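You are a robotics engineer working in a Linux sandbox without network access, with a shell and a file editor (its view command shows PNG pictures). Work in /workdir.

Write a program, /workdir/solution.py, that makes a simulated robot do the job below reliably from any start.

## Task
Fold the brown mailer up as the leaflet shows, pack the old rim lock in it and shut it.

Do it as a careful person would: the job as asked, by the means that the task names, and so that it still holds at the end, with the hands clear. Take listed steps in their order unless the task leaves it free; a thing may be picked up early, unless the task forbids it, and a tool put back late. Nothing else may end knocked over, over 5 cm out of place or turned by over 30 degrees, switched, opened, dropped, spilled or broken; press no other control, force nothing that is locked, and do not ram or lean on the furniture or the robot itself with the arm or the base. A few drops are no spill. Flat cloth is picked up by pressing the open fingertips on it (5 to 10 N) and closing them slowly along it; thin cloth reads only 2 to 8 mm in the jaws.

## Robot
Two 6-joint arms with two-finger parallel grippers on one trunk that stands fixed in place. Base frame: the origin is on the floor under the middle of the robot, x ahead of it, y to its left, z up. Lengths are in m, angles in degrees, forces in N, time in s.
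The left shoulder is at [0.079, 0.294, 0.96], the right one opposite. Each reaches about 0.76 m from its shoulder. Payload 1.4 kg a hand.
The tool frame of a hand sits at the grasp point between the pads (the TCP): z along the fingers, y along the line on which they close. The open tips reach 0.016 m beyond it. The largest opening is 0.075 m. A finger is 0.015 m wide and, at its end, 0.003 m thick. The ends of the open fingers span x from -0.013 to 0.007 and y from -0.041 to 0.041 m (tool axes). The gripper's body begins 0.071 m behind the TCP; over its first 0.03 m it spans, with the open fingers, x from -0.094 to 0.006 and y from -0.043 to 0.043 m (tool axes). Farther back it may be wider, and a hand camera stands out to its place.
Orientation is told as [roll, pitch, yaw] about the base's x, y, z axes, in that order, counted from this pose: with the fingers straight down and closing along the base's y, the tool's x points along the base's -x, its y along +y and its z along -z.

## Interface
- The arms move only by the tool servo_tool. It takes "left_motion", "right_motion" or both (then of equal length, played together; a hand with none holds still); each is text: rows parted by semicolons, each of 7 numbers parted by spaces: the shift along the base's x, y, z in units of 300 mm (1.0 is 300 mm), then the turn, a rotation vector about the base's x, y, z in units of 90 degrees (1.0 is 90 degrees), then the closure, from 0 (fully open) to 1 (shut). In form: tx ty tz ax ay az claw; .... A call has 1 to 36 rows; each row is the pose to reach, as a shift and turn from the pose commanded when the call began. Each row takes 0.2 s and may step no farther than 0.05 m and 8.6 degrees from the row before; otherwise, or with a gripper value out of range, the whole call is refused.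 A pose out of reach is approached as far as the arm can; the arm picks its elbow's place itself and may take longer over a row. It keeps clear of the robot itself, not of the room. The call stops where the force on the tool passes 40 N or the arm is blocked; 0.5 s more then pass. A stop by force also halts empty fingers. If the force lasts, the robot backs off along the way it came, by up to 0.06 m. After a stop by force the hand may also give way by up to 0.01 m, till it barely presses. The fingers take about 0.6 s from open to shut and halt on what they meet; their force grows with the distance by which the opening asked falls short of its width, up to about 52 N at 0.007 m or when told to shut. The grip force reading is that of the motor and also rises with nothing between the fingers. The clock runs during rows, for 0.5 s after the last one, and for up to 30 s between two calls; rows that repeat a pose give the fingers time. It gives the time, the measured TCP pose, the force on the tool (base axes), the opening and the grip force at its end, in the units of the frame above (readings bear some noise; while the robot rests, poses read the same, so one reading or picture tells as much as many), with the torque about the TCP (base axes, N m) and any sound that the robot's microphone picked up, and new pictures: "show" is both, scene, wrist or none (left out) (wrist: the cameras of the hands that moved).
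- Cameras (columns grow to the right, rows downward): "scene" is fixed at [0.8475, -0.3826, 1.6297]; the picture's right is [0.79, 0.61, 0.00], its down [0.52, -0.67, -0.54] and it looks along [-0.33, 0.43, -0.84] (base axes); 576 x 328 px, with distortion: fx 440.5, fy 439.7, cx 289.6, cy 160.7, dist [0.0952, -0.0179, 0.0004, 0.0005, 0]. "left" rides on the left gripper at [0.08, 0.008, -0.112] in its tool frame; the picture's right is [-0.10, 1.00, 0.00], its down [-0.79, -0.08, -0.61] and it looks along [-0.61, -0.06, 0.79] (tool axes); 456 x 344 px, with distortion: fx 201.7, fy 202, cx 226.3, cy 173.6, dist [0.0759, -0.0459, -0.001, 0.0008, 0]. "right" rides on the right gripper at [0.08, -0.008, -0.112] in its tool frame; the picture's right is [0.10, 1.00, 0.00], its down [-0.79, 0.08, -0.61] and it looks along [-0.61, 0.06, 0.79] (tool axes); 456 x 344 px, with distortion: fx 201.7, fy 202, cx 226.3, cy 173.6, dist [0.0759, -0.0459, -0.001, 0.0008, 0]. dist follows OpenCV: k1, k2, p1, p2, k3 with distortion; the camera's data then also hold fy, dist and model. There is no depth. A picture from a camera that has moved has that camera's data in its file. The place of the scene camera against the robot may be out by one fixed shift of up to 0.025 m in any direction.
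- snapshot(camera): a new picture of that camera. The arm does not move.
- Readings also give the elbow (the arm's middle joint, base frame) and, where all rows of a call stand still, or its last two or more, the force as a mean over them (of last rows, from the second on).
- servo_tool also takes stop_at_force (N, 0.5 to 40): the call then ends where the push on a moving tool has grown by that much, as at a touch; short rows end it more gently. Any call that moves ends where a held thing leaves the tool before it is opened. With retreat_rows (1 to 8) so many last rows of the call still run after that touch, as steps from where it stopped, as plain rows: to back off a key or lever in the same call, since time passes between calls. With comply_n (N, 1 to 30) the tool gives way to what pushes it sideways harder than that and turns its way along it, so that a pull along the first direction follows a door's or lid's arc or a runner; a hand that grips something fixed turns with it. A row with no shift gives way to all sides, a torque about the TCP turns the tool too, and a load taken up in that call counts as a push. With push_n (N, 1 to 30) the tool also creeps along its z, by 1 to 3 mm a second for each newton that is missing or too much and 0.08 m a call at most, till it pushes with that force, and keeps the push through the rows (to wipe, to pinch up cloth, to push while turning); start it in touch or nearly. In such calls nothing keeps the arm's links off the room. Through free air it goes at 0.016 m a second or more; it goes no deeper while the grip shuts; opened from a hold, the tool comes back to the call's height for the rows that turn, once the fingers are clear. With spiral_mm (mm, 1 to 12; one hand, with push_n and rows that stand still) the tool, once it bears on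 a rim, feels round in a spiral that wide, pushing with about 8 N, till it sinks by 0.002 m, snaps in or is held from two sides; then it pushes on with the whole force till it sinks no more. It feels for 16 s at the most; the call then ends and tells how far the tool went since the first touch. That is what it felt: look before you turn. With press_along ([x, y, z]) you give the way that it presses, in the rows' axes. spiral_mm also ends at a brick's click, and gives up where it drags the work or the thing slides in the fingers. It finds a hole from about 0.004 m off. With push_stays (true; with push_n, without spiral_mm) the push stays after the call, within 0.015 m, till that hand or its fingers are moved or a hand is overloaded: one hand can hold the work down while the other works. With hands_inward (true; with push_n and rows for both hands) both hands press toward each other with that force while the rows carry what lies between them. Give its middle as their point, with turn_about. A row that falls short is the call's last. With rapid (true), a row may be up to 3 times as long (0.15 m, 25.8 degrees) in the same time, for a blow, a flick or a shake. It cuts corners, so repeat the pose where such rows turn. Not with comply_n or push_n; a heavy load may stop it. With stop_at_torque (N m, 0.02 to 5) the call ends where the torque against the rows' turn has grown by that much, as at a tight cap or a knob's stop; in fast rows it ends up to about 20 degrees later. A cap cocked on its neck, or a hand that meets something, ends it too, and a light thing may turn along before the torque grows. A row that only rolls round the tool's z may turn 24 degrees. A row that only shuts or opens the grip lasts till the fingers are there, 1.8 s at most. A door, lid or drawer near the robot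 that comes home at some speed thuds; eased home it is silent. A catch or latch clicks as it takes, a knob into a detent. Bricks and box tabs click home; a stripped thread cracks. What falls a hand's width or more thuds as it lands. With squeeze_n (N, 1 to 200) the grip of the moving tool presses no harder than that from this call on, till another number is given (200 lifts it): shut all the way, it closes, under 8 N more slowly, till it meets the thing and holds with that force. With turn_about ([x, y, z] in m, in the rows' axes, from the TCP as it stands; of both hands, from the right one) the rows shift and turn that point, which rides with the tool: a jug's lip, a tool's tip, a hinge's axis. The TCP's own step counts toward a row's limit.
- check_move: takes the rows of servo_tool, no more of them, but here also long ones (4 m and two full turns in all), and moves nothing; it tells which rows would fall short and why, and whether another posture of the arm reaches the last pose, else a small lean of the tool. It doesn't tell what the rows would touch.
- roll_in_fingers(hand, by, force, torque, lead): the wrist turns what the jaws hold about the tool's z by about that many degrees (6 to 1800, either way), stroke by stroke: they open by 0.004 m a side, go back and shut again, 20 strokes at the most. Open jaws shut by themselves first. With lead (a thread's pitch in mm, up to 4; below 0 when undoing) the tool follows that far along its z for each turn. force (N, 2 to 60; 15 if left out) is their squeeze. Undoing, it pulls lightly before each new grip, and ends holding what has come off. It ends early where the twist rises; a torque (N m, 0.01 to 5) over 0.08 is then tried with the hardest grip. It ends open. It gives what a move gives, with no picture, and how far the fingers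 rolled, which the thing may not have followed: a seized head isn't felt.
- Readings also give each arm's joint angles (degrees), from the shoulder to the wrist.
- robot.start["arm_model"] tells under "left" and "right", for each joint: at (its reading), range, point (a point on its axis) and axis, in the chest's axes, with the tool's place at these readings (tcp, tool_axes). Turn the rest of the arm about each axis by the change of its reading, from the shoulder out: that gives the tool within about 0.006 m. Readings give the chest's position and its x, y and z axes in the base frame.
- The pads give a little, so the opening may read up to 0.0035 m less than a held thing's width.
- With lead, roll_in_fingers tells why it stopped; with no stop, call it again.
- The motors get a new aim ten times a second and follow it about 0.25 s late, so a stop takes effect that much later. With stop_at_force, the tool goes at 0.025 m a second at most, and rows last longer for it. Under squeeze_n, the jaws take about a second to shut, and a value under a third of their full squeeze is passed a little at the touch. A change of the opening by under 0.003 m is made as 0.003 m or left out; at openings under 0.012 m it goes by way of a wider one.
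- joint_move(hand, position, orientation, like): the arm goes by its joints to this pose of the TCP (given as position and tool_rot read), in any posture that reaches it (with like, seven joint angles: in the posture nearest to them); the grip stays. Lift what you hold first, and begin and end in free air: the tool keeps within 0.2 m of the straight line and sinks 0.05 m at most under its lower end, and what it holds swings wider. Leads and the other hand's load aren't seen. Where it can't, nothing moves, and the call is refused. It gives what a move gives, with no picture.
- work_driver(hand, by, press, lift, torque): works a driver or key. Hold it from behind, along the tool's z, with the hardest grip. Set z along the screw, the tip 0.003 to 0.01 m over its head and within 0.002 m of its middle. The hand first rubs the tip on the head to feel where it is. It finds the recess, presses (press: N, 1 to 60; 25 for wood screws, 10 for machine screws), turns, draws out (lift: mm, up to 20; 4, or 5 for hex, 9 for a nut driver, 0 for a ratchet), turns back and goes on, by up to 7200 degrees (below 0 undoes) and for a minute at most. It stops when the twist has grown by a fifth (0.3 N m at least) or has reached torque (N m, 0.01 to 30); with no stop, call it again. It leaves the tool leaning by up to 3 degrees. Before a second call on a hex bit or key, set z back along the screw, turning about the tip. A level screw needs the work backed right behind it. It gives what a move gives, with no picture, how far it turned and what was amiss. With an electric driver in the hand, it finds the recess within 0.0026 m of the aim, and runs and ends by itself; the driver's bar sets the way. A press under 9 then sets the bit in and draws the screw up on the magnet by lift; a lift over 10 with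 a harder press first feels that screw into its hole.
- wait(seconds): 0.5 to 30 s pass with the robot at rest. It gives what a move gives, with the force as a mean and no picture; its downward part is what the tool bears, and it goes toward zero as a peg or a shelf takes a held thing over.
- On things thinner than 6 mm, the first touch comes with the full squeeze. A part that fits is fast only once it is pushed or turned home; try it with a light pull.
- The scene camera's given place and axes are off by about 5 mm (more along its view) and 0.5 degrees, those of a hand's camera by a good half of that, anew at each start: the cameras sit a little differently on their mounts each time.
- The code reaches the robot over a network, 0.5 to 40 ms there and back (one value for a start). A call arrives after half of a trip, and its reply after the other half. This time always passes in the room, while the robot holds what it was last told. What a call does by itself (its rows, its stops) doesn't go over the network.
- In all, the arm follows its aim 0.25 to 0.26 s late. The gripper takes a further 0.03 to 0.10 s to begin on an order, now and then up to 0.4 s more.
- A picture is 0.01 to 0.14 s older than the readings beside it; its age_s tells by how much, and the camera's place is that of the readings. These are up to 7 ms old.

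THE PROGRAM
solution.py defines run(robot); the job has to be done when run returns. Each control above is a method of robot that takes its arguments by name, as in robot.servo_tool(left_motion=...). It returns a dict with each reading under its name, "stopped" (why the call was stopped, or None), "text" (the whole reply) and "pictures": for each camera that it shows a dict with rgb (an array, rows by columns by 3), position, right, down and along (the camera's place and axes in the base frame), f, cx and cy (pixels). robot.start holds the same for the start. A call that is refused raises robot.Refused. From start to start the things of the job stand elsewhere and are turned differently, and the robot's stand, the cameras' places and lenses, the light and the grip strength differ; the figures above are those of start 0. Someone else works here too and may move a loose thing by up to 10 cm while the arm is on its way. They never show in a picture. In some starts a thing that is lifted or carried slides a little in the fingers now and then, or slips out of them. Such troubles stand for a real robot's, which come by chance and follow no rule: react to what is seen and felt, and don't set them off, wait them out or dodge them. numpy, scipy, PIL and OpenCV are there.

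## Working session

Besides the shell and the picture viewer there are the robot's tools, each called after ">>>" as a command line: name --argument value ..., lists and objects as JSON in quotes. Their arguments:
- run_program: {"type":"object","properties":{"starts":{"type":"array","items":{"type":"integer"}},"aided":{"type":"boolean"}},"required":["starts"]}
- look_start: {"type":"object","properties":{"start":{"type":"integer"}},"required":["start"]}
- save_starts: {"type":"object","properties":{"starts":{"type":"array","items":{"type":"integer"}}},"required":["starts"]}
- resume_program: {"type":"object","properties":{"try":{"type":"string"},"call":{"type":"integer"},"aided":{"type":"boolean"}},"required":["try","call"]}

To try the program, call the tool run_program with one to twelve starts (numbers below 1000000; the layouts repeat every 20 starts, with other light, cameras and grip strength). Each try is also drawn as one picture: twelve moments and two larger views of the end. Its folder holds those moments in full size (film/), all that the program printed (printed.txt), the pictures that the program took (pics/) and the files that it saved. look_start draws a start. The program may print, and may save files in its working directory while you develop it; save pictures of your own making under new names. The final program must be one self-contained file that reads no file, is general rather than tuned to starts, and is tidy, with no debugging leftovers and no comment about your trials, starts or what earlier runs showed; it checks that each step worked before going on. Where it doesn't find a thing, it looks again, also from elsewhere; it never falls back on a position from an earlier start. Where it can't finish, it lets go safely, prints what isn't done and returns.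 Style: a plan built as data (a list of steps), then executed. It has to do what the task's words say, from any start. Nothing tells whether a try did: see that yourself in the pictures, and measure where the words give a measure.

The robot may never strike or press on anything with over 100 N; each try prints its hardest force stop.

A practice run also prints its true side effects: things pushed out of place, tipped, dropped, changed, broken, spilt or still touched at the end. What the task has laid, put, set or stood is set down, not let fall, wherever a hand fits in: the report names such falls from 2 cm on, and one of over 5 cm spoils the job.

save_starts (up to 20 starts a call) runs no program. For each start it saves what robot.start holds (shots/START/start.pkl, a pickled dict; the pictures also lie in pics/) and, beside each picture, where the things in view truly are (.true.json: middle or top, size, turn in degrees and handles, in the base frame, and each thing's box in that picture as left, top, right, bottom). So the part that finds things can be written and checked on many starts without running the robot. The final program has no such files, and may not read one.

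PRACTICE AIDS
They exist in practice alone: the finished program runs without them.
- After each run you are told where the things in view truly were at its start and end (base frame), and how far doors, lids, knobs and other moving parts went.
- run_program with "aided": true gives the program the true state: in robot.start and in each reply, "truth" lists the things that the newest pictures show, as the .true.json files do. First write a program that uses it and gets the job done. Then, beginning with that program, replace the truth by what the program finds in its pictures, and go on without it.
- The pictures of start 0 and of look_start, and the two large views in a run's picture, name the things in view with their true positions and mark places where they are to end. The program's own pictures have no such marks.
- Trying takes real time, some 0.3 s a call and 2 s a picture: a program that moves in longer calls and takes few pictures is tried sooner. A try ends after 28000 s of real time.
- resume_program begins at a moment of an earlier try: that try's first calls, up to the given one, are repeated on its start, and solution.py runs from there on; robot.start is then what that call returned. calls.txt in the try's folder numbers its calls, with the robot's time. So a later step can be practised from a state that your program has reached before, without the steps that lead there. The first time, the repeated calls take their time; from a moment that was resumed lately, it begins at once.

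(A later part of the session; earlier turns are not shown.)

```bash
cd /workdir; cat dev/rig.py dev/card.py dev/plan.py
```

```text
class Trouble(Exception):
    pass


class Arms:
    """Moves the hands along waypoints, making up for the joints' offsets, friction and softness."""

    def __init__(self, robot):
        self.robot, self.last = robot, robot.start
        self.offset = {arm: np.zeros(6) for arm in SIDE}
        self.heading = {arm: np.zeros(6) for arm in SIDE}
        self.command = {arm: self.reading(arm) for arm in SIDE}
        self.aim = {arm: self.where(arm, Way((0, 0, 0), DOWN, gap=OPEN)) for arm in SIDE}

    def reading(self, arm):
        axes = Rotation.from_euler('xyz', self.last[arm + '_tool_rot'], degrees=True).as_matrix() @ DOWN
        return np.array(self.last[arm + '_position'], float), axes

    def pose(self, arm):
        return forward(arm, inverse(arm, *self.reading(arm))[0] + self.offset[arm])[:2]

    def where(self, arm, like=None):
        like = like or self.aim[arm]
        tcp, axes = self.pose(arm)
        point = tcp + axes @ (TIP + [0, like.finger * like.gap / 2000, 0])
        return like.but(at=(point - [0, 0, TABLE]) * 1000, axes=axes, push=(0, 0, 0))

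    def width(self, arm):
        return 1000 * self.last[arm + '_width']

    def force(self, arm):
        q = inverse(arm, *self.reading(arm))[0]
        lag = inverse(arm, *self.command[arm])[0] - q - STICTION * self.heading[arm]
        _, _, origins, axes = forward(arm, q + self.offset[arm])
        arms = np.cross(axes, self.where(arm).point - origins) / (np.radians(STICTION) * STIFFNESS)[:, None]
        return np.linalg.lstsq(arms, lag / STICTION, rcond=None)[0]

    def go(self, paths, step=30.0, swing=7.0, dwell=0, **options):
        """Both hands run through their waypoints together, at most `step` mm and `swing` degrees a row."""
        paths = {arm: [self.aim[arm]] + ([ways] if isinstance(ways, Way) else list(ways))
                 for arm, ways in paths.items()}
        rows = {arm: [] for arm in paths}
        for k in range(max(map(len, paths.values())) - 1):
            legs = {arm: (ways[min(k, len(ways) - 1)], ways[min(k + 1, len(ways) - 1)]) for arm, ways in paths.items()}
            count = max(math.ceil(max(1000 * np.linalg.norm(b.tcp - a.tcp) / step,
                                      np.linalg.norm(turn_of(b.axes @ a.axes.T)) / swing, 0.2)
                                  + np.linalg.norm(b.push - a.push) / 4 - 0.1) for a, b in legs.values())
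            pause = round(5 * max(ways[k + 1].stay for ways in paths.values() if k + 1 < len(ways)))
            for arm, (a, b) in legs.items():
                rows[arm] += [a.toward(b, (i + 1) / count) for i in range(count)] + [a.toward(b, 1)] * pause
        self.check(rows)
        orders = self.split({arm: self.orders(arm, ways + ways[-1:] * dwell) for arm, ways in rows.items()})
        while any(orders.values()):
            done = self.send({arm: some[:36] for arm, some in orders.items()}, options)
            orders = self.split({arm: some[done:] for arm, some in orders.items()})
        self.aim.update({arm: ways[-1] for arm, ways in rows.items()})

    def swing(self, arm, start, end):
        """Waypoints on the straight line to `end`, with the wrist turning as its joints allow."""
        a, b = (inverse(arm, way.tcp, way.axes)[0] for way in (start, end))
        return [start.toward(end, t).but(axes=forward(arm, a + (b - a) * t)[1]) for t in (0.25, 0.5, 0.75)] + [end]

    def check(self, rows):
        pass

    def orders(self, arm, ways):
        before = inverse(arm, self.aim[arm].tcp, self.aim[arm].axes)[0]
        orders = []
        for way in ways:
            q = inverse(arm, way.tcp, way.axes)[0]
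            self.heading[arm] = np.clip(self.heading[arm] + (q - before) / 0.2, -1, 1)
            before = q
            q = q - self.offset[arm] + STICTION * self.heading[arm] + deflection(arm, q, way.point, way.push)
            orders.append((*forward(arm, q)[:2], float(np.clip(1 - way.gap / OPEN, 0, 1))))
        return orders

    def split(self, orders):
        """Halves the rows that step farther than a row may."""
        done = {arm: [(*self.command[arm], None)] for arm in orders}
        for row in zip(*orders.values()):
            legs = [(done[arm][-1], order) for arm, order in zip(orders, row)]
            count = 1 + int(max(max(np.linalg.norm(b[0] - a[0]) / 0.049, np.linalg.norm(turn_of(b[1] @ a[1].T)) / 8.4)
                                for a, b in legs))
            for arm, (a, b) in zip(orders, legs):
                done[arm] += [(a[0] + (b[0] - a[0]) * t, turn(turn_of(b[1] @ a[1].T) * t) @ a[1], b[2])
                              for t in np.arange(1, count + 1) / count]
        return {arm: some[1:] for arm, some in done.items()}

    def send(self, orders, options):
        motions = {}
        for arm, some in orders.items():
            tcp, axes = self.command[arm]
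            motions[arm + '_motion'] = ';'.join(
                ' '.join('%.6f' % x for x in (*(p - tcp) / 0.3, *turn_of(m @ axes.T) / 90, claw)) for p, m, claw in some)
        self.last = self.robot.servo_tool(**motions, **options)
        stop = self.last['stopped']
        self.command.update({arm: self.reading(arm) if stop else some[-1][:2] for arm, some in orders.items()})
        short = [key + ' ' + str(text) for key, text in self.last.items() if 'out of reach' in key]
        if short or stop and 'left the tool' not in stop:
            raise Trouble(stop or short[0])
        return max(int(re.search(r'row (\d+)', stop)[1]) - 1, 1) if stop else 36


# ---------------------------------------------------------------- the mailer, in mm: u along it, v toward the lid

CARD = 2.9
FRONT, BACK, END = -49.5, 49.5, 88.2


def both(*half):
    return list(half) + [(-u, v) for u, v in half[::-1]]


def cut():
    """Each panel's parent, a point on its crease, the crease's direction, and its outline on the flat blank."""
    panels = {
        'base': (None, (0, 0), (0, 0), both((END, FRONT), (END, BACK))),
        'front': ('base', (0, FRONT), (-1, 0), both((85, FRONT), (85, -97), (10, -97), (7, -90), (2, -87))),
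        'back': ('base', (0, BACK), (1, 0), both((85, BACK), (85, 97.6))),
        'lid': ('back', (0, 97.6), (1, 0), both((77, 97.6), (77, 193.1))),
        'tuck': ('lid', (0, 193.1), (1, 0), both((73, 193.1), (73, 222), (69, 232), (59, 236))),
    }
    ear = [(85, 52.5), (127, 52.5), (131, 56), (131, 80), (106, 94.5), (85, 96)]
    for side, s in (('left', -1), ('right', 1)):
        for name, parent, u, corners in (
                ('front ear', 'front', 85, [(u, -v) for u, v in ear]),
                ('back ear', 'back', 85, ear),
                ('outer', 'base', END, [(END, -50.5), (136.4, -50.5), (136.4, 50.5), (END, 50.5)]),
                ('top', side + ' outer', 136.4, [(136.4, -47), (143, -47), (143, 47), (136.4, 47)]),
                ('inner', side + ' top', 143, [(143, -46.5), (190, -44.5), (190, -9), (193, -8), (193, 8), (190, 9),
                                               (190, 44.5), (143, 46.5)]),
                ('wing', 'lid', 77, [(77, 100), (86, 101.5), (96, 110), (106, 124), (116, 142), (116, 173), (77, 187)])):
            panels[f'{side} {name}'] = (parent, (s * u, 0), (0, -s), [(s * a, b) for a, b in corners])
    return panels


PANELS = cut()


def folded(angles):
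    """The turn and shift that bring each panel from the flat blank to where these crease angles put it."""
    frames = {None: (np.eye(3), np.array([0, 0, CARD / 2]))}
    for name, (parent, point, axis, _) in PANELS.items():
        m, shift = frames[parent]
        own, point = turn(np.array([*axis, 0.0]) * angles.get(name, 0)), np.array([*point, 0.0])
        frames[name] = m @ own, shift + m @ (point - own @ point)
    return frames


def spread(corners, step):
    """Points over a panel and along its outline, about `step` apart."""
    corners = np.array(corners, np.float32)
    ranges = [np.arange(low + step / 2, high, step) for low, high in zip(corners.min(0), corners.max(0))]
    points = [p for p in itertools.product(*ranges) if cv2.pointPolygonTest(corners, p, False) > 0]
    for a, b in zip(corners, np.roll(corners, -1, 0)):
        points += list(np.linspace(a, b, 1 + int(math.dist(a, b) / step), endpoint=False))
    return np.column_stack([points, np.zeros(len(points))])


DOTS = {name: spread(panel[3], 30) for name, panel in PANELS.items()}


def dots(angles):
    """Points all over the mailer in metres, as it stands on the table with these crease angles."""
    frames = folded(angles)
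    return np.concatenate([DOTS[name] @ frames[name][0].T + frames[name][1] for name in PANELS]) / 1000 + [0, 0, TABLE]


AMPLE = 25.0
ENOUGH = 10.0
STEPS = (0.025, 0.025, 15.0)
NEIGHBOURS = [(1, 0, 0), (-1, 0, 0), (0, 1, 0), (0, -1, 0), (0, 0, 1), (0, 0, -1)]


def outline(*corners):
    """Points along a half outline in mm and along its mirror image, in metres."""
    half = np.concatenate([np.linspace(a, b, 2 + int(math.dist(a, b) / 40)) for a, b in zip(corners, corners[1:])])
    points = np.concatenate([half, half * [-1, 1]]) / 1000
    return np.column_stack([points, np.full(len(points), TABLE)])


BASE = outline((0, -49), (88, -49), (88, 49), (0, 49))
WHOLE = outline((0, -97), (110, -97), (193, -45), (193, 45), (131, 80), (116, 173), (73, 236), (0, 236))
WALLED = outline((0, -60), (131, -60), (193, -45), (193, 45), (131, 60), (0, 60))


class Option:
    """One way for a hand to do its part: waypoints in the mailer's frame, and how much less it is liked."""

    def __init__(self, ways, cost=0.0):
        self.ways, self.cost = ways, cost
        picks = np.unique(np.linspace(0, len(ways) - 1, 9).round().astype(int))
        self.keys = [ways[k] for k in picks]

    def mirror(self, x=1, y=1):
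        return Option([way.mirror(x, y) for way in self.ways], self.cost)


class Planner:
    """Finds where the mailer must lie, and which hand does what, for a step to be within reach."""

    def __init__(self, edge, blocks):
        self.edge, self.blocks = edge, blocks

    def inside(self, points):
        """How far points lie from the table's edge, in mm."""
        return 1000 * (points[..., :2] @ self.edge[:2] - self.edge[2])

    def free(self, poses, shape):
        points = placed(shape, poses)
        gaps = [block.distance(points).min(-1) for block in self.blocks] + [points[..., 0].min(-1) - 0.13]
        return 1000 * np.min(gaps, 0)

    def grid(self, pose):
        """Poses all over the reachable table, with `pose` among them, and its index."""
        lines = [at + step * np.arange(math.ceil((low - at) / step), math.ceil((high - at) / step))
                 for at, step, low, high in zip(pose, STEPS, np.minimum(pose, (0.24, -0.25, pose[2] - 180)),
                                                np.maximum(pose + 1e-6, (0.6, 0.46, pose[2] + 179)))]
        return np.stack(np.meshgrid(*lines, indexing='ij'), -1), tuple(np.abs(a - b).argmin() for a, b in zip(lines, pose))

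    def allowed(self, poses, shape):
        return np.minimum(self.inside(placed(BASE, poses)).min(-1) + 10, self.free(poses, shape)) - 15

    def trips(self, pose, shape, grasps):
        """The poses that the mailer can be slid to, what that costs, and a function that gives the legs of the trip."""
        grid, start = self.grid(pose)
        poses = grid.reshape(-1, 3)
        allowed = self.allowed(poses, shape)
        near = np.flatnonzero(allowed > min(0, allowed.reshape(grid.shape[:3])[start] - 1))
        toll = np.full((2 * len(grasps), len(poses)), np.inf, np.float32)
        margins = np.concatenate([self.margins(arm, grasps, poses[near]) for arm in SIDE])
        toll[:, near] = np.where(margins > 0, 0.5 + np.maximum(15 - margins, 0) / 5 + np.maximum(-allowed[near], 0), np.inf)
        toll = toll.reshape(-1, *grid.shape[:3])
        change = np.array([6 + grasp.cost for grasp in grasps] * 2, np.float32)[:, None, None, None]
        cost, loose = np.full_like(toll, np.inf), np.full(grid.shape[:3], np.inf, np.float32)
        loose[start] = 0
        for _ in range(80):
            wide = np.pad(cost, ((0, 0), (1, 1), (1, 1), (0, 0)), constant_values=np.inf)
            before = np.minimum.reduce([wide[:, 2:, 1:-1], wide[:, :-2, 1:-1], wide[:, 1:-1, 2:], wide[:, 1:-1, :-2],
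                                        np.roll(cost, 1, 3), np.roll(cost, -1, 3), loose + change])
            if np.array_equal(cost, before + toll):
                break
            cost = before + toll
            loose = np.minimum(loose, cost.min(0))

        def legs(goal):
            at, found = np.unravel_index(goal, loose.shape), []
            while at != start:
                k, route = cost[(slice(None), *at)].argmin(), [grid[at]]
                while True:
                    steps = [(at[0] + i, at[1] + j, (at[2] + n) % loose.shape[2]) for i, j, n in NEIGHBOURS
                             if 0 <= at[0] + i < loose.shape[0] and 0 <= at[1] + j < loose.shape[1]]
                    step = min(steps, key=lambda index: cost[k][index])
                    if loose[at] + change[k] <= cost[k][step]:
                        break
                    at = step
                    route.insert(0, grid[at])
                found.insert(0, (list(SIDE)[k // len(grasps)], grasps[k % len(grasps)], route))
            return found

        return poses, np.where(allowed > 0, loose.ravel(), np.inf), legs

    def margins(self, arm, options, poses):
        near = np.hypot(poses[:, 0] - 0.06, poses[:, 1] - 0.3 * SIDE[arm]) < 0.8
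        margins = np.full((len(options), len(poses)), -99.0)
        if near.any():
            margins[:, near] = [room(arm, option.keys, poses[near], self.blocks) for option in options]
        return margins

    def rank(self, work, hold, poses):
        """For each pose the best (score, margin, working arm, its option, the other arm's option)."""
        clear = np.array([[apart(stack(a.keys), stack(b.ways[-1:])).min() + 10 for b in hold] for a in work])
        cost = np.add.outer([a.cost for a in work], [b.cost for b in hold])
        best = np.full((len(poses), 5), -999.0)
        for side, arm in enumerate(SIDE):
            one, two = self.margins(arm, work, poses), self.margins(OTHER[arm], hold, poses)
            for i, j in itertools.product(range(len(work)), range(len(hold))):
                least = np.minimum(np.minimum(one[i], two[j]), min(clear[i, j], AMPLE))
                some = np.flatnonzero((least - cost[i, j] > best[:, 0]) & (least > -30))
                if len(some):
                    ends = [(placed(tcp, poses[some]), spin(2, poses[some, 2])[:, None] @ axes)
                            for tcp, axes in (stack(work[i].keys[::2]), stack(hold[j].ways[-1:]))]
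                    least = np.minimum(least[some], arms_apart(*ends[::SIDE[arm]]).min(-1) + 10)
                    rows = np.column_stack([least - cost[i, j], least, np.tile([side, i, j], (len(some), 1))])
                    better = rows[:, 0] > best[some, 0]
                    best[some[better]] = rows[better]
        return best

    def clearance(self, arm, q, other, card):
        """Room in mm round an arm with joint angles q, given the other hand's pose and points on the mailer."""
        tcp, axes = forward(arm, q)[:2]
        at = balls(SOLID, tcp, axes)
        gaps = [block.distance(at) for block in self.blocks]
        gaps += [np.where(self.inside(at) > -60, at[..., 2] - TABLE, 1), card.query(at, distance_upper_bound=0.2)[0]]
        return np.minimum.reduce([1000 * (np.min(gaps, 0) - SOLID[:, 3]).min(-1), margin(arm, tcp, axes) + 25,
                                  arms_apart(*((tcp, axes), other)[::SIDE[arm]]) + 10])

    def route(self, arm, start, end, other, card):
        """Joint angles along a free way from one waypoint to another, and the least room on it."""
        a, b = (inverse(arm, way.tcp, way.axes)[0] for way in (start, end))
        card, random, t = cKDTree(card), np.random.default_rng(0), np.linspace(0, 1, 25)[:, None]
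        shapes = np.stack([3 * t * (1 - t) ** 2, 3 * t * t * (1 - t)])
        allowance = np.maximum(35 - self.clearance(arm, np.array([a, b]), other, card), 0) * np.hstack([1 - t, t]) ** 6
        bends, best = np.zeros((1, 2, 1, 6)), (-np.inf,)
        for scatter in (30, 20, 12, 6, 0):
            paths = a + (b - a) * t + (bends * shapes).sum(1)
            least = np.minimum(self.clearance(arm, paths, other, card) + allowance.sum(1), 30).min(-1)
            score = least - np.abs(np.diff(paths, axis=1)).sum((1, 2)) / 40
            k = score.argmax()
            best = max(best, (score[k], least[k], paths[k], bends[k]), key=lambda entry: entry[0])
            if best[1] >= 30 and not best[3].any():
                break
            bends = best[3] + random.normal(0, scatter, (150, 2, 1, 6))
        return best[2], best[1]
```

```bash
cd /workdir; cat dev/moves.py dev/dbg.py dev/e21.py
```

```text
FLIPS = (1, -1)
SET = 6.0


def lifted(way, by=70):
    return way.slack().by(0, 0, by)


def lift_edge(u, hinge, radius, angles, axes, moment=190, depth=10):
    """The flat of the fingers carries the free edge of a panel up, as it turns about a crease along u."""
    ways = []
    for angle in angles:
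        c, s = cs(angle)
        force = moment / radius
        ways.append(Way((u, hinge - radius * c + depth, radius * s - 5 - 1.3 * depth), axes, (0, force * s, force * c)))
    return ways


def push_round(u, hinge, stages, axes, moment=190, height=1.5):
    """The fingertips push a panel round a crease along u, at each angle and radius of the stages."""
    ways = []
    for angle, radius in stages:
        c, s = cs(angle)
        force = moment / radius
        ways.append(Way((u, hinge - radius * c - 4 * s, height + radius * s - 4 * c), axes, (0, force * s, force * c)))
    return ways


def eased(ways):
    """Back along these waypoints, just clear of the card as it springs after the fingers."""
    return [way.slack().by(*unit(way.push) * -8) for way in ways[::-1]]


def pin(way, force, cost):
    return Option([lifted(way, 90), lifted(way, 12), way, way.but(push=(0, 0, -force))], cost)


def press(u, v, force, toward, leans, sways=(10, 30, -15)):
    """Ways to pin the card to the table with the fingertips, their flat lying along the creases."""
    return [pin(Way((u, v, 3), blade(toward, lean, flip, sway)), force, abs(sway - 10) / 20 + k)
            for k, lean in enumerate(leans) for flip in FLIPS for sway in sways]


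def pinch(places, force=0):
    """Ways to take the front wall between the fingers and to hold it upright, pressing down with a force."""
    options = []
    for u, flip, sway in itertools.product(places, FLIPS, (10, 30, -10)):
        spread = 33 * np.tan(np.radians([-max(sway, 0), 45 - sway])) + (-7, 5)
        if np.abs(u + flip * spread).max() < 74:
            way = Way((u, FRONT, 15), blade(90, 0, flip, sway))
            wide = way.by(0, -5, 0).but(gap=68)
            options.append(Option([wide.by(0, 0, 75), wide, way, way.but(push=(0, 0, -force))], abs(sway - 15) / 10))
    return options


def from_below(u):
    """The ways in under the front wall, where it overhangs the table's edge."""
    for flip, sway in itertools.product(FLIPS, (10, 25, -10, -25, 35, -35, 45)):
        axes = blade(90, 45, flip, sway)
        yield [Way((u, -118, 60), axes), Way((u, -114, -18), axes), Way((u, -90, -20), axes)], axes, abs(sway - 10) / 20


def break_back_crease(u):
    options = []
    for ways, axes, cost in from_below(u):
        up = lift_edge(u, BACK, 146.5, (10, 20, 31, 42), axes)
        options.append(Option(ways + up + eased(up[:3]) + [Way((u, -118, 15), axes), ways[0]], cost))
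    return options


def raise_front_wall(u):
    options = []
    for ways, axes, cost in from_below(u):
        over = push_round(u, FRONT, ((60, 35), (80, 35), (100, 35), (115, 35)), axes)
        ways += lift_edge(u, FRONT, 47.5, (10, 25, 40), axes) + over[:-1] + [over[-1].but(stay=2)] + eased(over[:-1])
        options.append(Option(ways + [Way((u, -95, 35), axes), Way((u, -100, 70), axes)], cost))
    return options


def back_wall(u):
    options = []
    for lean, flip, sway in itertools.product((45, 30), FLIPS, (10, 30, -15)):
        axes = blade(90, lean, flip, sway)
        over = push_round(u, FRONT, ((80, 165), (95, 130), (108, 80), (120, 45), (135, 40), (155, 40)), axes)
        ways = [Way((u, -265, 110), axes), Way((u, -260, 15), axes)] + lift_edge(u, FRONT, 185, (14, 30, 47, 62), axes)
        ways += over[:-1] + [over[-1].but(push=(0, 7, -20), stay=2 * SET)] + eased(over[3:5])
        ways += [Way((u, -70, 60), axes), Way((u, -115, 110), axes), Way((u, -135, 210), axes)]
        options.append(Option(ways, (45 - lean) / 10 + abs(sway - 10) / 20).mirror(y=-1))
    return options


def ear(side, end):
    """The shut fingers sweep an ear round its upright crease, far past square, so that it stays in."""
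    shapes = [(180, 45, 1, 15), (160, 45, 1, 0), (200, 45, 1, 30), (180, 45, -1, 30), (135, 45, 1, -15)]
    if end == FRONT:
        shapes += [(180, 30, 1, 15), (160, 30, 1, 0), (135, 30, 1, -15), (200, 30, 1, 22)]
        start, angles = (112, -90, 16), (-45, 0, 35, 65, 95, 115, 132)
    else:
        shapes += [(200, 45, -1, 15)]
        start, angles = (100, -108, 16), (-72, -40, 0, 35, 65, 95, 115, 132)
    options = []
    for k, shape in enumerate(shapes):
        axes = blade(*shape)
        ways = [Way(start, axes).by(50, 0, 60), Way(start, axes)]
        for angle in angles:
            c, s = cs(angle)
            ways.append(Way((85 + 32 * c, FRONT + 32 * s, 16), axes, np.array([-s, c, 0]) * 1.5 * (angle > -10)))
        ways += [ways.pop().but(stay=SET), ways[-1].slack().by(25, -5, 45), ways[-1].slack().by(80, 0, 85)]
        options.append(Option(ways, k / 4).mirror(side, 1 if end == FRONT else -1))
    return options


def side_wall(side):
    """The fingers raise a side flap, roll its inner wall over, and squeeze the two walls together."""
    options = []
    for lean, sway in itertools.product((45, 30), (30, 20, 40)):
        def axes(now):
            return blade(90, now, 1, sway)
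        ways = [Way((-15, -235, 80), axes(lean)), Way((-15, -215, 7), axes(lean)), Way((-15, -163, 7), axes(lean))]
        ways += lift_edge(0, -END, 102, (35, 50, 65), axes(lean), 110, 18)
        ways += push_round(0, -END, ((80, 86), (92, 86)), axes(30), 110)
        for way, gap in zip(push_round(0, -END, ((120, 38), (150, 38), (180, 38)), axes(20), 110, 49.7), (0, 30, 52)):
            ways.append(way.but(gap=gap, finger=1))
        last = ways[-1]
        ways += [last.but(at=(0, -54, 36), axes=axes(10), push=(0, -2, -3)),
                 last.but(at=(0, -60, 20), axes=axes(0), push=(0, -2.5, -2))]
        ways.append(Way((0, -85, 24), axes(0)))
        options.append(Option([way.on((0, 0, 90)) for way in ways], (45 - lean) / 10 + abs(sway - 30) / 10).mirror(side))
    return options


DQ={'left':np.array([-0.15,-0.07,0.31,0.34,1.18,-2.29]),'right':np.array([0.45,-0.09,0.5,-0.48,1.61,-2.25])}
NAMES={'front':'front wall','back':'back wall','lid':'lid','tuck':'tuck flap'}
for sd in SIDE: NAMES.update({sd+' '+a:sd+' '+b for a,b in (('front ear','front ear'),('back ear','back ear'),('outer','outer wall'),('top','wall top'),('inner','inner wall'),('wing','lid wing'))})
class Dev(Arms):
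    only=()
    A={'front':70,'back':80}
    def __init__(s,robot,state=None):
        Arms.__init__(s,robot); s.log=[]; s.n=0; s.T={}; s.offset=DQ; s.aim={h:s.where(h) for h in SIDE}; s.mock=type(robot).__name__=='Mock'
        if state:
            d=pickle.load(open(state,'rb')); d['aim']={h:Way(**a) for h,a in d['aim'].items()}; d.pop('mock'); d['H']=Way(**d['H']) if 'H' in d else None; s.__dict__.update(d)
        s.note(s.last); s.see()
    def mark(s,name):
        d={k:v for k,v in s.__dict__.items() if k not in('robot','log','P','H','check')}; d['H']=getattr(s,'H',s.aim['left']).__dict__; d['aim']={h:a.__dict__ for h,a in s.aim.items()}
        pickle.dump(d,open(name+'.pkl','wb')); s.out('MARK',name,'call',s.n)
    def out(s,*a): print(*a,file=open('out.txt','a'))
    def note(s,r):
        for t in r.get('truth',[]): s.T[t['name'].replace('brown mailer ','')]=t
    def send(s,o,k):
        s.n+=1
        try: return Arms.send(s,o,k)
        finally:
            s.note(s.last)
            for l in s.last['text'].split('\n'):
                if 'sound' in l or 'click' in l or 'hear' in l or 'stopped' in l: s.out('  HEARD',l[:90])
    def check(s,rows):
        n=len(next(iter(rows.values()))); W={h:rows.get(h,[s.aim[h]]*n) for h in SIDE}
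        cl=apart(*[(np.array([a.tcp for a in W[h]]),np.array([a.axes for a in W[h]])) for h in SIDE]).min()
        if cl<0: s.out('  CLOSE %.0f'%cl)
        for h in rows:
            m=[room(h,[a],(0,0,0))[0] for a in rows[h]]; a=rows[h][int(np.argmin(m))]
            if min(m)<-10: raise Trouble('REACH %s %.0f at %s q %s'%(h,min(m),a.at.round(),inverse(h,a.tcp,a.axes)[0].round()))
    def snap(s,cam,tag=''):
        r=s.robot.snapshot(camera=cam); s.n+=1; s.note(r); s.log.append((tag,cam,r,s.last)); return r
    def dump(s): pickle.dump(s.log,open('log.pkl','wb'))
    def see(s): m=s.T['brown mailer']; s.B=np.array([*m['centre'][:2],m['yaw']]); return s.B
    def pretend(s,pose):
        if s.mock:
            for t in s.robot.cur['truth']+[s.T['brown mailer']]:
                if t['name']=='brown mailer': t.update(centre=[*pose[:2],.741],yaw=pose[2])
        s.see()
    def do(s,paths,**k): s.go({h:[a.on(s.B) for a in ([w] if isinstance(w,Way) else w)] for h,w in paths.items()},**k)
    def say(s,tag,*hs):
        A=spin(2,-s.B[2]); c=np.array([*s.B[:2]*1000,0]); m=s.T['brown mailer']; f=lambda x:'('+' '.join('%.0f'%(y+0.) for y in np.round(x)+0)+')'
        o='%s box%s %.0f/%s'%(tag,f(A@((np.array(m['centre'])-[0,0,.7415])*1000-c)),m['yaw']-s.B[2],m['tilt'])
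        for h in hs:
            a=s.where(h); o+=' |%s%s e%s F%s w%.0f'%(h[0],f(A@(a.at-c)),f(A@(a.at-s.aim[h].at)),f(A@s.force(h)),s.width(h))
        now={t['name'].replace('brown mailer ',''):t for t in s.last.get('truth',[])}
        s.out(o,' '.join('%s=%.0f'%(''.join(w[0] for w in k.split()),t['now']) for k,t in sorted(now.items()) if abs(t.get('now',0))>=1 and (not s.only or any(w in k for w in s.only))))
    def park(s,*hs): s.go({h:s.swing(h,s.aim[h],Way((300,360*SIDE[h],230),DOWN,gap=s.aim[h].gap)) for h in hs})
    def to(s,paths,**k):
        P={h:[a.on(s.B) for a in ([w] if isinstance(w,Way) else w)] for h,w in paths.items()}
        s.go({h:s.swing(h,s.aim[h],w[0])+w[1:] for h,w in P.items()},**k)
    def up(s,h,z=90): a=s.aim[h].slack(); s.go({h:[a,a.by(0,0,z)]})
    def best(s,h,make,*opts):
        m,k,o=max((min(room(h,make(*o),s.B)[0],30)-k*.2,k,o) for k,o in enumerate(itertools.product(*opts))); s.out('plan',h,round(m),o,np.round([room(h,[a],s.B)[0] for a in make(*o)]).astype(int) if m<10 else ''); return make(*o)
    def holder(s,h,spots,work,f=18,leans=(0,15,30,40),towards=range(0,360,30),cams=range(0,360,30),gap=0):
        ws=(np.array([a.tcp for a in work]),np.array([a.axes for a in work])); best=(-999,)
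        for (u,v),tl,to,cam in itertools.product(spots,leans,towards,cams):
            if tl==0 and to: continue
            a=Way((u,v,3),hand(cam,tl,to),(0,0,-f),gap)
            if gap and abs(a.axes[2,1])>.01: continue
            low=(balls(HULL,a.tcp,a.axes)[2:,2]-HULL[2:,3]*[1,1,1,.6,1,1,1,1]).min()-TABLE
            m=min(apart((a.tcp,a.axes),ws).min(),low*2000,30)-tl*.2
            if m>best[0]: best=max(best,(min(m,room(h,[a,a.slack(),a.slack().by(0,0,80)],s.B)[0]-tl*.2),u,v,cam,tl,to))
        s.out('holder',h,np.round(best)); a=Way((*best[1:3],3),hand(*best[3:]),gap=gap)
        s.to({h:[a.by(0,0,90),a.by(0,0,12)]}); s.do({h:[a,a.but(push=(0,0,-f))]},step=8)
    def drag(s,poses,pts,f=7):
        B=s.see(); poses=[B]+[np.array(p) for p in poses]; A={}
        for h in SIDE:
            c=[Way((*pts[h],3),hand(cam,tl,to),(0,0,-f)) for tl in(0,15,30) for to in range(0,360 if tl else 1,30) for cam in range(0,360,30)]
            m=[min(room(h,[a,a.slack().by(0,0,80)],poses).min(),25)-k*.005 for k,a in enumerate(c)]; A[h]=c[np.argmax(m)]; s.out('plan drag',h,round(max(m)))
        s.to({h:[a.slack().by(0,0,90),a.slack().by(0,0,12)] for h,a in A.items()}); s.do({h:[a.slack(),a] for h,a in A.items()},step=8)
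        err={h:(s.where(h).at-s.aim[h].at)*[1,1,0] for h in SIDE}
        for p in poses[1:]:
            T={h:A[h].on(p).by(*err[h]) for h in SIDE}; F={h:unit(T[h].at-s.aim[h].at)*f*.4+[0,0,-f] for h in SIDE}
            s.go({h:[s.aim[h].but(push=F[h]),T[h].but(push=F[h])] for h in SIDE},step=12); s.B=p; s.say('drag',*SIDE)
        for k in range(2):
            s.go({h:s.aim[h].but(push=s.aim[h].push+(T[h].at-s.where(h).at)*[.2,.2,0]) for h in SIDE}); s.say('drag',*SIDE)
        s.go({h:[s.where(h),s.where(h).by(0,0,20),s.where(h).by(0,0,90)] for h in SIDE},step=20); s.say('dragged'); s.pretend(p)
    def setup(s):
        l=s.T['old rim lock']; s.P=Planner(np.array([.7071,.7071,.172*.7071]),[Block((.630,.321,-42.5),.42,.193,.265),Block((*l['centre'][:2],l['yaw']),.105,.056,.02)])
    def pick(s,work,hold):
        r=s.P.rank(work,hold,s.B[None])[0]; h=list(SIDE)[int(r[2])] if r[0]>-999 else None
        s.out('plan',h,r.round(),s.B.round(3)); return (r[1],h,work[int(r[3])].ways,hold[int(r[4])].ways) if h else (-99,None,None,None)
    def station(s,work,hold,shape,angle,ahead=()):
        s.see(); r=s.pick(work,hold)
        if r[0]>=ENOUGH: return r[1:]
        poses,cost,legs=s.P.trips(s.B,shape,pinch((25,-25,45,-45))); k=np.flatnonzero(np.isfinite(cost))
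        R=s.P.rank(work,hold,poses[k]); sc=2*R[:,0]-cost[k]; ok=R[:,1]>ENOUGH
        for w,hh in ahead:
            ok[ok]=s.P.rank(w,hh,poses[k][ok])[:,1]>ENOUGH+5; sc+=12*ok
            if not ok.any(): break
        for h,o,route in legs(k[np.argmax(sc)]): s.carry(h,o.ways,route)
        s.see(); r=s.pick(work,hold)
        if r[0]<0: raise Trouble('REACH no station')
        return r[1:]
    def carry(s,h,L,route):
        s.see(); goal=route[-1]; s.out('plan carry',h,len(route),goal.round(3)); s.enter(h,L[0]); s.do({h:L[1]},step=20); s.do({h:L[2]},squeeze_n=40,dwell=4)
        a=L[2].by(0,0,4); s.go({h:[a.on(p) for p in route]+[L[2].on(goal)]},step=25); s.B=goal; s.say('carried',h); s.do({h:L[1]},dwell=2,squeeze_n=200); s.do({h:L[0]}); s.leave(h); s.pretend(goal)
    def angles(s): return {k:s.T[n]['now'] for k in PANELS for n in [NAMES.get(k)] if n in s.T} if not s.mock else s.A
    def travel(s,h,a):
        o=s.aim[OTHER[h]]; b=s.aim[h]; Q,m=s.P.route(h,b,a,(o.tcp,o.axes),placed(dots(s.angles()),s.B)[0])
        if m<15: s.out('plan route',h,round(m))
        tcp,axes=forward(h,Q)[:2]; W=[Way((p+R@TIP-[0,0,TABLE])*1000,R,gap=a.gap) for p,R in zip(tcp,axes)]
        s.go({h:W[2:-1:2]+[a]},step=45,swing=8)
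    def enter(s,h,a,z=0): s.travel(h,a.on(s.B))
    def leave(s,h): s.travel(h,Way((280,400*SIDE[h],260),DOWN,gap=s.aim[h].gap))
    def stroke(s,h,L,tag,H=None,step=15,share=.6):
        o=OTHER[h]; H=H or s.H; A=spin(2,s.B[2])
        for part in ([[a] for a in L] if tag else [L]):
            s.go({h:[a.on(s.B) for a in part],o:[H.but(push=H.push-A@a.push*[share,share,0]) for a in part]},step=step)
            if tag: s.say(tag,h)
    def wait(s,t): s.last=s.robot.wait(seconds=t); s.n+=1; s.note(s.last)
    def hold(s,o,H):
        s.enter(o,H[0]); s.do({o:H[1]},step=20)
        if H[1].gap: s.do({o:H[2]},squeeze_n=40,dwell=4); s.do({o:H[3]},step=8)
        else: s.do({o:H[2:]},step=8)
        s.H=s.aim[o]
    def unhold(s,o,H):
        s.do({o:H[2]})
        if H[1].gap: s.do({o:H[1]},dwell=2,squeeze_n=200)
        s.do({o:H[0]}); s.leave(o)
    def fw(s): return s.T['front wall']['now'] if not s.mock else 75
    def fold(s,name,work,hold,shape=None,verbose=False,here=False,lift=False,z=215,ahead=()):
        s.see(); h,L,H=s.pick(work,hold)[1:] if here else s.station(work,hold,shape,s.fw(),ahead); o=OTHER[h]
        s.hold(o,H)
        if lift: s.do({o:H[3].slack().about((0,BACK,0),(-22,0,0))}); s.say('lifted',o)
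        s.enter(h,L[0],z); s.do({h:L[1:3] if lift else L[1]},step=20)
        if lift: s.do({o:[H[3].slack().about((0,BACK,0),(-5,0,0)),H[3]]},step=8); s.say('lowered',o,h)
        L=L[3:] if lift else L[2:]; k=max(i for i,a in enumerate(L) if a.stay>1)+1 if any(a.stay for a in L) else len(L)//2
        share=0 if H[1].gap else .6
        s.stroke(h,L[:k],name if verbose else None,share=share); s.say(name+' held',h,o)
        if verbose: s.snap('scene',name); s.snap(h,name)
        s.stroke(h,L[k:],None,share=share); s.leave(h); s.unhold(o,H); s.say(name+' free'); s.snap('scene',name); s.mark(name)
    def side(s,name,side,ahead=(),verbose=True):
        work,hold=side_wall(side),pinch((-25*side,-44*side,-58*side),10)
        h,L,H=s.station(work,hold,WALLED,0,ahead); o=OTHER[h]; s.hold(o,H)
        s.do({o:H[3].slack().about((-END*side,0,0),(0,-13*side,0))}); s.enter(h,L[0]); s.do({h:L[1:3]},step=20); s.say('in',h,o)
        s.do({o:[H[3].slack().about((-END*side,0,0),(0,-2*side,0)),H[3]]},step=8); s.say('low',h)
        s.stroke(h,L[3:-1],None,share=0); s.say('over',h); s.mark(name+'over'); s.latch(h,L[-1])
        s.leave(h); s.unhold(o,H); s.say(name+' free'); s.snap('scene',name); s.mark(name)
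    def latch(s,h,b):
        b=b.by(0,0,4); s.do({h:b},dwell=5,squeeze_n=200); s.say('shut',h); at=s.where(h).at
        s.do({h:b.but(push=(0,0,-8))},dwell=3,squeeze_n=6); s.say('light',h); d=b.by(0,0,-18).but(push=(0,0,-10))
        s.do({h:d},step=3,dwell=3); s.say('slid',h)
        s.do({h:[d.but(gap=14),b.but(gap=30)]},dwell=3); s.say('wide',h)
        t=b.on(s.B); t=t.but(at=(*(at[:2]-3*unit(at[:2]-1000*s.B[:2])),51)); s.go({h:[t.but(gap=30).by(0,0,18),t.by(0,0,15)]},dwell=3,squeeze_n=200); s.go({h:[t,t.but(push=(0,0,-10))]},step=5,dwell=3); s.say('top',h)
        s.go({h:[t,t.by(0,0,50)]})
def run(robot):
    g=Dev(robot,'/workdir/runs/051_start3/b.pkl'); g.setup()
    E=lambda side,end:(ear(side,end),pinch((-25*side,-44*side,-58*side),6))
    S=lambda side:(side_wall(side),pinch((-25*side,-44*side,-58*side),10))
    try:
        Q=((1,BACK),(-1,BACK),(1,FRONT),(-1,FRONT))
        for k,q in enumerate(Q): g.fold('e%d'%k,*E(*q),WALLED,ahead=[E(*x) for x in Q[k+1:]]+[S(-1),S(1)])
        g.only=('wall',)
        g.side('s1',-1,ahead=[S(1)])
        g.side('s2',1)
    except Trouble as e: g.out(e,g.last['text'][:100])
    finally: g.dump()
```

```bash
cd /workdir; cat dev/e22.py dev/e23.py mock.py show.py film.py geo.py util.py; ls runs/054_start3 runs/054_start3/pics runs/054_start3/film; cat feas.py
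```

```text
def run(robot):
    g=Dev(robot,'/workdir/runs/051_start3/e1.pkl'); g.setup(); g.only=('wall','right')
    try:
        g.snap('scene'); g.say('start'); g.side('s1',1)
    except Trouble as e: g.out(e,g.last['text'][:100])
    finally: g.dump()
def run(robot):
    g=Dev(robot,'/workdir/runs/052_start3/s1over.pkl'); g.setup(); g.only=('right inner','right wall','right outer','back wall')
    try: g.latch('right',side_wall(1)[0].ways[-1])
    except Trouble as e: g.out(e,g.last['text'][:100])
    finally: g.dump()
import sys,os,pickle,json,numpy as np,importlib.util
from scipy.spatial.transform import Rotation as Rot
from util import truth,start
R0=np.diag([-1.,1.,-1.])
class Mock:
    class Refused(Exception): pass
    def __init__(s,i,st=None):
        s.start=st or start(i); s.start.setdefault('truth',list(truth(i).values())); s.cur=dict(s.start)
    def servo_tool(s,**k):
        r=dict(s.cur); r['stopped']=None; r['text']=''
        for h in('left','right'):
            if h+'_motion' in k:
                A=np.array([[float(x) for x in row.split()] for row in k[h+'_motion'].split(';')]); assert len(A)<=36
                D=np.vstack([np.zeros(7),A]); assert np.linalg.norm(np.diff(D[:,:3],axis=0),axis=1).max()*.3<=.05
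                Q=Rot.from_rotvec(D[:,3:6]*np.pi/2); assert np.degrees((Q[1:]*Q[:-1].inv()).magnitude()).max()<=8.6
                r[h+'_position']=np.array(r[h+'_position'])+A[-1,:3]*.3; r[h+'_tool_rot']=(Q[-1]*Rot.from_euler('xyz',r[h+'_tool_rot'],degrees=True)).as_euler('xyz',degrees=True); r[h+'_width']=max(.075*(1-A[-1,6]),.0); n=len(A)
        r['time']+=n*.2+.5; s.cur=r; return r
    def snapshot(s,camera): return s.cur
    def wait(s,seconds): return s.cur
os.makedirs('/tmp/mock',exist_ok=True)
sp=importlib.util.spec_from_file_location('sol','/workdir/solution.py'); m=importlib.util.module_from_spec(sp); sp.loader.exec_module(m)
rob=Mock(int(sys.argv[1]))
if len(sys.argv)>2: rob=Mock(int(sys.argv[1]),pickle.load(open(sys.argv[2],'rb'))['last'])
os.chdir('/tmp/mock'); open('out.txt','w'); m.run(rob)
print(''.join(l for l in open('out.txt') if any(w in l for w in('REACH','CLOSE','holder','plan'))) or 'dry run ok', 't=%.0f'%rob.cur['time'])
import sys,glob
from util import *
d=sorted(glob.glob('runs/*'))[-1] if len(sys.argv)<2 or sys.argv[1]=='-' else glob.glob('runs/%s*'%sys.argv[1])[0]
print(d); print(open(d+'/out.txt').read())
L=[x for x in pickle.load(open(d+'/log.pkl','rb')) if x[0]!='move']
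ims=[]
for t,c,r,l in L:
    im=r['pictures'][c]['rgb']; im=np.clip((im/255.)**0.8*255,0,255).astype(np.uint8)
    if c=='scene': im=im[:,60:516].copy()
    cv2.putText(im,'%s %.0f'%(t,l['time']),(3,14),0,0.5,(0,255,255),1); ims.append(im)
if ims: save('v/a.png',grid(ims[-16:],4 if len(ims)>6 else 3))
import sys,glob,cv2
from util import *
d=sorted(glob.glob('runs/*'))[-1] if sys.argv[1]=='-' else glob.glob('runs/%s*'%sys.argv[1])[0]
F=sorted(glob.glob(d+'/film/*'))[int(sys.argv[2]):int(sys.argv[3])]; ims=[]
for f in F:
    im=np.clip((cv2.imread(f)[30:330,100:450,::-1]/255.)**.75*255,0,255).astype(np.uint8).copy(); cv2.putText(im,f.split('_')[-1][:-4],(3,14),0,.5,(0,255,255)); ims.append(im)
save('v/a.png',grid(ims,4))
for f in ('core','rig','card','plan','moves'): exec(open('/workdir/dev/%s.py'%f).read())
def fill(poly,step=4):
    P=np.array(poly,np.float32); lo,hi=P.min(0),P.max(0)
    G=[(x,y) for x in np.arange(lo[0],hi[0]+1,step) for y in np.arange(lo[1],hi[1]+1,step) if cv2.pointPolygonTest(P,(float(x),float(y)),False)>=0]
    E=np.concatenate([np.linspace(a,b,2+int(np.linalg.norm(a-b)/step)) for a,b in zip(P,np.roll(P,-1,0))])
    Q=np.concatenate([np.array(G).reshape(-1,2),E]); return np.column_stack([Q,np.zeros(len(Q))])
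CL={k:fill(v[3]) for k,v in PANELS.items()}
def cloud(ang):
    F=folded(ang); return {k:CL[k]@F[k][0].T+F[k][1] for k in CL}
def boxd(p,lo,hi):
    c=(np.array(lo)+hi)/2; h=(np.array(hi)-lo)/2; q=abs(p-c)-h
    return np.linalg.norm(np.maximum(q,0),axis=-1)+np.minimum(q.max(-1),0)
def sdf(way,P):
    p=(P-(way.tcp-[0,0,TABLE])*1000)@way.axes; g=way.gap/2; D={}
    d=16-p[:,2]; q=np.stack([p[:,0]-6,(-5-d-p[:,0])*.707,-d,d-87,np.maximum(g-abs(p[:,1]),(abs(p[:,1])-g-2.5-.27*np.minimum(d,80))*.965)],-1)
    D['finger']=np.linalg.norm(np.maximum(q,0),axis=-1)+np.minimum(q.max(-1),0)
    D['body']=boxd(p,(-94,-43,-101),(6,43,-71)); D['rack']=boxd(p,(-70,-60,-95),(-18,60,-75))
    D['motor']=boxd(p,(-85,-38,-215),(-4,38,-101)); D['cam']=np.minimum(np.linalg.norm(p-[85,0,-121],axis=1)-24,boxd(p,(0,-10,-135),(80,10,-112)))
    return D
def clear(way,ang,skip=(),show=12,table=True):
    out=[]
    C=cloud(ang)
    if table: C['TABLE']=np.array([(x,y,0) for x in np.arange(-200,201,8)+way.at[0] for y in np.arange(-200,201,8)+way.at[1]])
    for k,P in C.items():
        for part,d in sdf(way,P).items():
            if d.min()<show and not(part=='finger' and (k in skip)): out.append((round(d.min()),k,part))
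    return sorted(out)
def rep(tag,way,ang,**k): print(tag,' '.join('%s/%s:%d'%(b,c,a) for a,b,c in clear(way,ang,**k)[:6]))
import numpy as np, cv2, pickle, json
def project(cam,P):
    P=np.asarray(P,float); d=P-np.asarray(cam['position'])
    x=d@np.asarray(cam['right']); y=d@np.asarray(cam['down']); z=d@np.asarray(cam['along'])
    zz=np.where(z>1e-4,z,np.nan); x=x/zz;y=y/zz
    k1,k2,p1,p2,k3=cam['dist']; r2=x*x+y*y; r2c=np.minimum(r2,2.2)
    g=1+k1*r2c+k2*r2c**2+k3*r2c**3
    xd=x*g+2*p1*x*y+p2*(r2+2*x*x); yd=y*g+p1*(r2+2*y*y)+2*p2*x*y
    return np.stack([cam['f']*xd+cam['cx'],cam['fy']*yd+cam['cy']],-1)
def top(cam,x0,x1,y0,y1,res,z=0.741):
    xs=np.arange(x1,x0,-res); ys=np.arange(y1,y0,-res)
    X,Y=np.meshgrid(xs,ys,indexing='ij'); uv=project(cam,np.stack([X,Y,np.full_like(X,z)],-1))
    uv=np.nan_to_num(uv,nan=-10).astype(np.float32)
    return cv2.remap(cam['rgb'],uv[...,0],uv[...,1],cv2.INTER_LINEAR)
def truth(i):
    T={}
    for c in ['scene','left','right']:
        for t in json.load(open(f'/workdir/shots/{i}/pics/000_{c}.true.json'))['things']: T[t['name']]=t
    return T
def start(i): return pickle.load(open(f'/workdir/shots/{i}/start.pkl','rb'))
def save(p,im): cv2.imwrite(p,np.ascontiguousarray(im[...,::-1]) if im.ndim==3 else im)
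def grid(ims,n):
    h=max(i.shape[0] for i in ims); w=max(i.shape[1] for i in ims)
    M=np.zeros((h*((len(ims)+n-1)//n),w*n,3),np.uint8)
    for k,i in enumerate(ims):
        if i.ndim==2: i=np.dstack([i]*3)
        M[k//n*h:k//n*h+i.shape[0],k%n*w:k%n*w+i.shape[1]]=i
    return M
def boxtop(cam,c,yaw,u0=-0.22,u1=0.22,v0=-0.13,v1=0.26,res=0.0005,z=0.743):
    a=np.radians(yaw); U,V=np.meshgrid(np.arange(u0,u1,res),np.arange(v1,v0,-res))
    P=np.stack([c[0]+U*np.cos(a)-V*np.sin(a),c[1]+U*np.sin(a)+V*np.cos(a),np.full_like(U,z)],-1)
    uv=np.nan_to_num(project(cam,P),nan=-10).astype(np.float32)
    return cv2.remap(cam['rgb'],uv[...,0],uv[...,1],cv2.INTER_CUBIC)
runs/054_start3:
calls.txt
e0.pkl
e1.pkl
e2.pkl
e3.pkl
film
film.png
log.pkl
out.txt
pics
printed.txt
s1.pkl
s1over.pkl
s2.pkl
s2over.pkl
solution.py

runs/054_start3/film:
00_79s.png
01_96s.png
02_123s.png
03_143s.png
04_160s.png
05_190s.png
06_222s.png
07_254s.png
08_309s.png
09_344s.png
10_389s.png
11_413s.png

runs/054_start3/pics:
080_scene.json
080_scene.png
107_scene.json
107_scene.png
134_scene.json
134_scene.png
150_scene.json
150_scene.png
166_scene.json
166_scene.png
190_scene.json
190_scene.png
214_scene.json
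214_scene.png
exec(open('/workdir/geo.py').read())
TAB={'near':(.7071,.7071,.172*.7071),'diag':(.7071,.7071,.35*.7071),'far':(0,1,.17),'x':(1,0,.33)}
def feas(name,work,hold,shape=WALLED,tabs=('near','diag','far','x')):
    P=Planner(np.array([1,0,-1.]),[]); poses=P.grid(np.array([.4,0,0.]))[0].reshape(-1,3); poses=poses[P.allowed(poses,shape)>0]; R=P.rank(work,hold,poses); ok=R[:,1]>ENOUGH
    for t in tabs:
        P.edge=np.array(TAB[t]); on=P.inside(placed(BASE,poses)).min(-1)>5; k=ok&on
        print('%-6s%-5s'%(name,t),'max %3.0f'%R[on,1].max(),' '.join('%d:%d'%(y,(k&(poses[:,2]==y)).sum()) for y in range(-180,180,15) if (k&(poses[:,2]==y)).any()))
    return poses,R
```

View /workdir/start0/pics/000_scene.png

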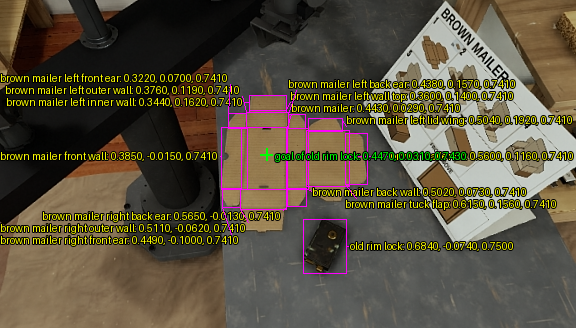

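```bash
cd /workdir; cat runs/054_start3/out.txt | grep -v '^plan' | tail -30; python - <<'E'
from util import *
im=cv2.imread('runs/054_start3/pics/214_scene.png')
cv2.imwrite('v/a.png',cv2.resize(im,None,fx=2,fy=2,interpolation=cv2.INTER_CUBIC))
d=pickle.load(open('runs/054_start3/s2.pkl','rb'))
for k,t in d['T'].items(): print(k,{a:b for a,b in t.items() if a in('centre','yaw','now','tilt','size')})
print([ (k,v) for k,v in d['T']['old rim lock'].items()])
E
```

```text
e2 held box(-1 3 -1) 0/0 |r(61 -30 16) e(-3 -4 0) F(0 -1 0) w0 |l(-24 -49 15) e(1 1 0) F(0 0 -6) w2 bw=84 fw=90 lbe=87 l=-21 rbe=92 rfe=158
e2 free box(-1 4 -1) 0/0 bw=84 fw=64 l=-21 rbe=92 rfe=93 tf=-1
MARK e2 call 115
e3 held box(0 6 -1) 0/0 |l(-68 -25 14) e(-4 0 -2) F(2 -1 -1) w0 |r(42 -45 14) e(-2 4 -1) F(0 0 -7) w2 bw=84 fw=89 lbe=87 lfe=153 rbe=92 rfe=93
e3 free box(0 6 -1) 0/0 fw=65 l=-21 rbe=92 rfe=93 tf=-1
MARK e3 call 130
in box(6 5 20) 0/13 |l(-161 -16 6) e(2 -1 -1) F(-2 -1 2) w0 |r(51 -46 25) e(2 4 1) F(-1 0 -1) w2 bw=84 fw=89 row=11 rwt=2
low box(8 4 -1) 0/0 |l(-162 -15 5) e(1 0 -2) F(-2 -1 2) w0 bw=84 fw=90 liw=7 low=14 lwt=8 row=1 rwt=1
over box(8 4 -1) 0/0 |l(-65 -1 19) e(-5 -1 -1) F(-2 0 -2) w52 bw=85 fw=90 liw=65 low=89 lwt=95 row=1 rwt=1
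MARK s1over call 139
shut box(4 4 0) 0/0 |l(-83 -1 27) e(2 -1 -1) F(-1 -1 2) w8 bw=85 fw=89 liw=111 low=90 lwt=69 row=1 rwt=1
light box(4 4 -1) 0/0 |l(-84 -2 25) e(1 -2 -3) F(-1 0 -6) w9 bw=85 fw=89 liw=111 low=90 lwt=69 row=1 rwt=1
  HEARD heard: click
slid box(4 4 -1) 0/0 |l(-84 -4 4) e(1 -4 -6) F(-1 0 -8) w9 bw=88 fw=89 liw=98 low=90 lwt=82 row=1 rwt=1
wide box(4 4 -1) 0/0 |l(-86 -1 25) e(-1 -1 -3) F(0 0 -1) w30 bw=89 fw=90 liw=98 low=90 lwt=81 row=1 rwt=1
top box(4 4 -1) 0/0 |l(-79 0 52) e(1 0 1) F(0 0 -10) w0 bw=89 fw=90 liw=87 low=90 lwt=92 row=1 rwt=1
s1 free box(4 4 -1) 0/0 bw=89 fw=90 row=1 rwt=1
MARK s1 call 152
in box(-3 0 20) 0/13 |r(163 -15 7) e(0 0 0) F(0 0 0) w0 |l(-49 -49 26) e(-1 0 2) F(0 0 -1) w2 bw=89 fw=90 liw=87 low=89 lwt=92 row=1 rwt=1
low box(-4 2 0) 0/0 |r(164 -15 6) e(1 0 -1) F(0 0 1) w0 bw=89 fw=90 liw=87 low=89 lwt=92 riw=7 row=16 rwt=8
over box(-4 2 -1) 0/0 |r(66 -1 18) e(6 -1 -2) F(2 0 -3) w52 bw=89 fw=90 liw=87 low=89 lwt=92 riw=56 row=89 rwt=98
MARK s2over call 161
shut box(-1 1 0) 0/1 |r(85 -2 21) e(0 -2 -7) F(0 0 2) w8 bw=88 fw=91 liw=87 low=89 lwt=92 riw=111 row=90 rwt=69
light box(-1 1 0) -1/1 |r(86 -4 20) e(1 -4 -8) F(0 0 -5) w9 bw=88 fw=91 liw=87 low=89 lwt=92 riw=111 row=90 rwt=69
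  HEARD heard: click
slid box(-1 1 -1) -1/0 |r(86 -6 2) e(1 -6 -8) F(0 -1 -6) w9 bw=89 fw=90 liw=87 low=89 lwt=92 riw=98 row=90 rwt=83
wide box(-1 1 -1) -1/0 |r(86 1 29) e(1 1 1) F(0 0 -1) w30 bw=89 fw=90 liw=87 low=89 lwt=92 riw=97 row=90 rwt=82
top box(-1 1 -1) -1/0 |r(83 -4 50) e(1 -1 -1) F(0 0 -9) w0 bw=89 fw=90 liw=87 low=89 lwt=92 riw=89 row=89 rwt=90
s2 free box(-1 1 -1) -1/0 bw=89 fw=90 riw=88 row=89 rwt=91
MARK s2 call 174
brown mailer {'centre': [0.451, -0.099, 0.741], 'size': [0.176, 0.099, 0.003], 'yaw': -89.0, 'tilt': 0}
old rim lock {'centre': [0.588, -0.172, 0.75], 'size': [0.105, 0.056, 0.02], 'yaw': 35.0, 'tilt': 0}
inside {'size': [0.132, 0.072], 'yaw': -89.0}
front wall {'centre': [0.401, -0.1, 0.765], 'now': 90.1}
left back ear {'centre': [0.477, -0.013, 0.764], 'now': 89.4}
left inner wall {'centre': [0.449, -0.018, 0.766], 'now': 87.3}
left wall top {'centre': [0.449, -0.014, 0.789], 'now': 91.8}
left outer wall {'centre': [0.448, -0.011, 0.766], 'now': 89.4}
left front ear {'centre': [0.42, -0.015, 0.764], 'now': 89.4}
right front ear {'centre': [0.425, -0.185, 0.764], 'now': 89.4}
left lid wing {'centre': [0.516, -0.003, 0.835], 'now': 0.0}
back wall {'centre': [0.5, -0.098, 0.766], 'now': 89.4}
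lid {'centre': [0.518, -0.097, 0.834], 'now': -20.4}
right outer wall {'centre': [0.453, -0.188, 0.766], 'now': 89.4}
right wall top {'centre': [0.453, -0.184, 0.789], 'now': 90.6}
tuck flap {'centre': [0.543, -0.097, 0.898], 'now': -1.3}
mailer leaflet {'centre': [0.633, 0.319, 0.873], 'size': [0.42, 0.193, 0.265], 'yaw': -43.0, 'tilt': 0}
right lid wing {'centre': [0.521, -0.191, 0.835], 'now': 0.0}
right inner wall {'centre': [0.453, -0.181, 0.766], 'now': 88.5}
right back ear {'centre': [0.481, -0.184, 0.764], 'now': 89.4}
[('name', 'old rim lock'), ('centre', [0.588, -0.172, 0.75]), ('size', [0.105, 0.056, 0.02]), ('yaw', 35.0), ('tilt', 0), ('foot_top_z', [0.74, 0.76])]
```

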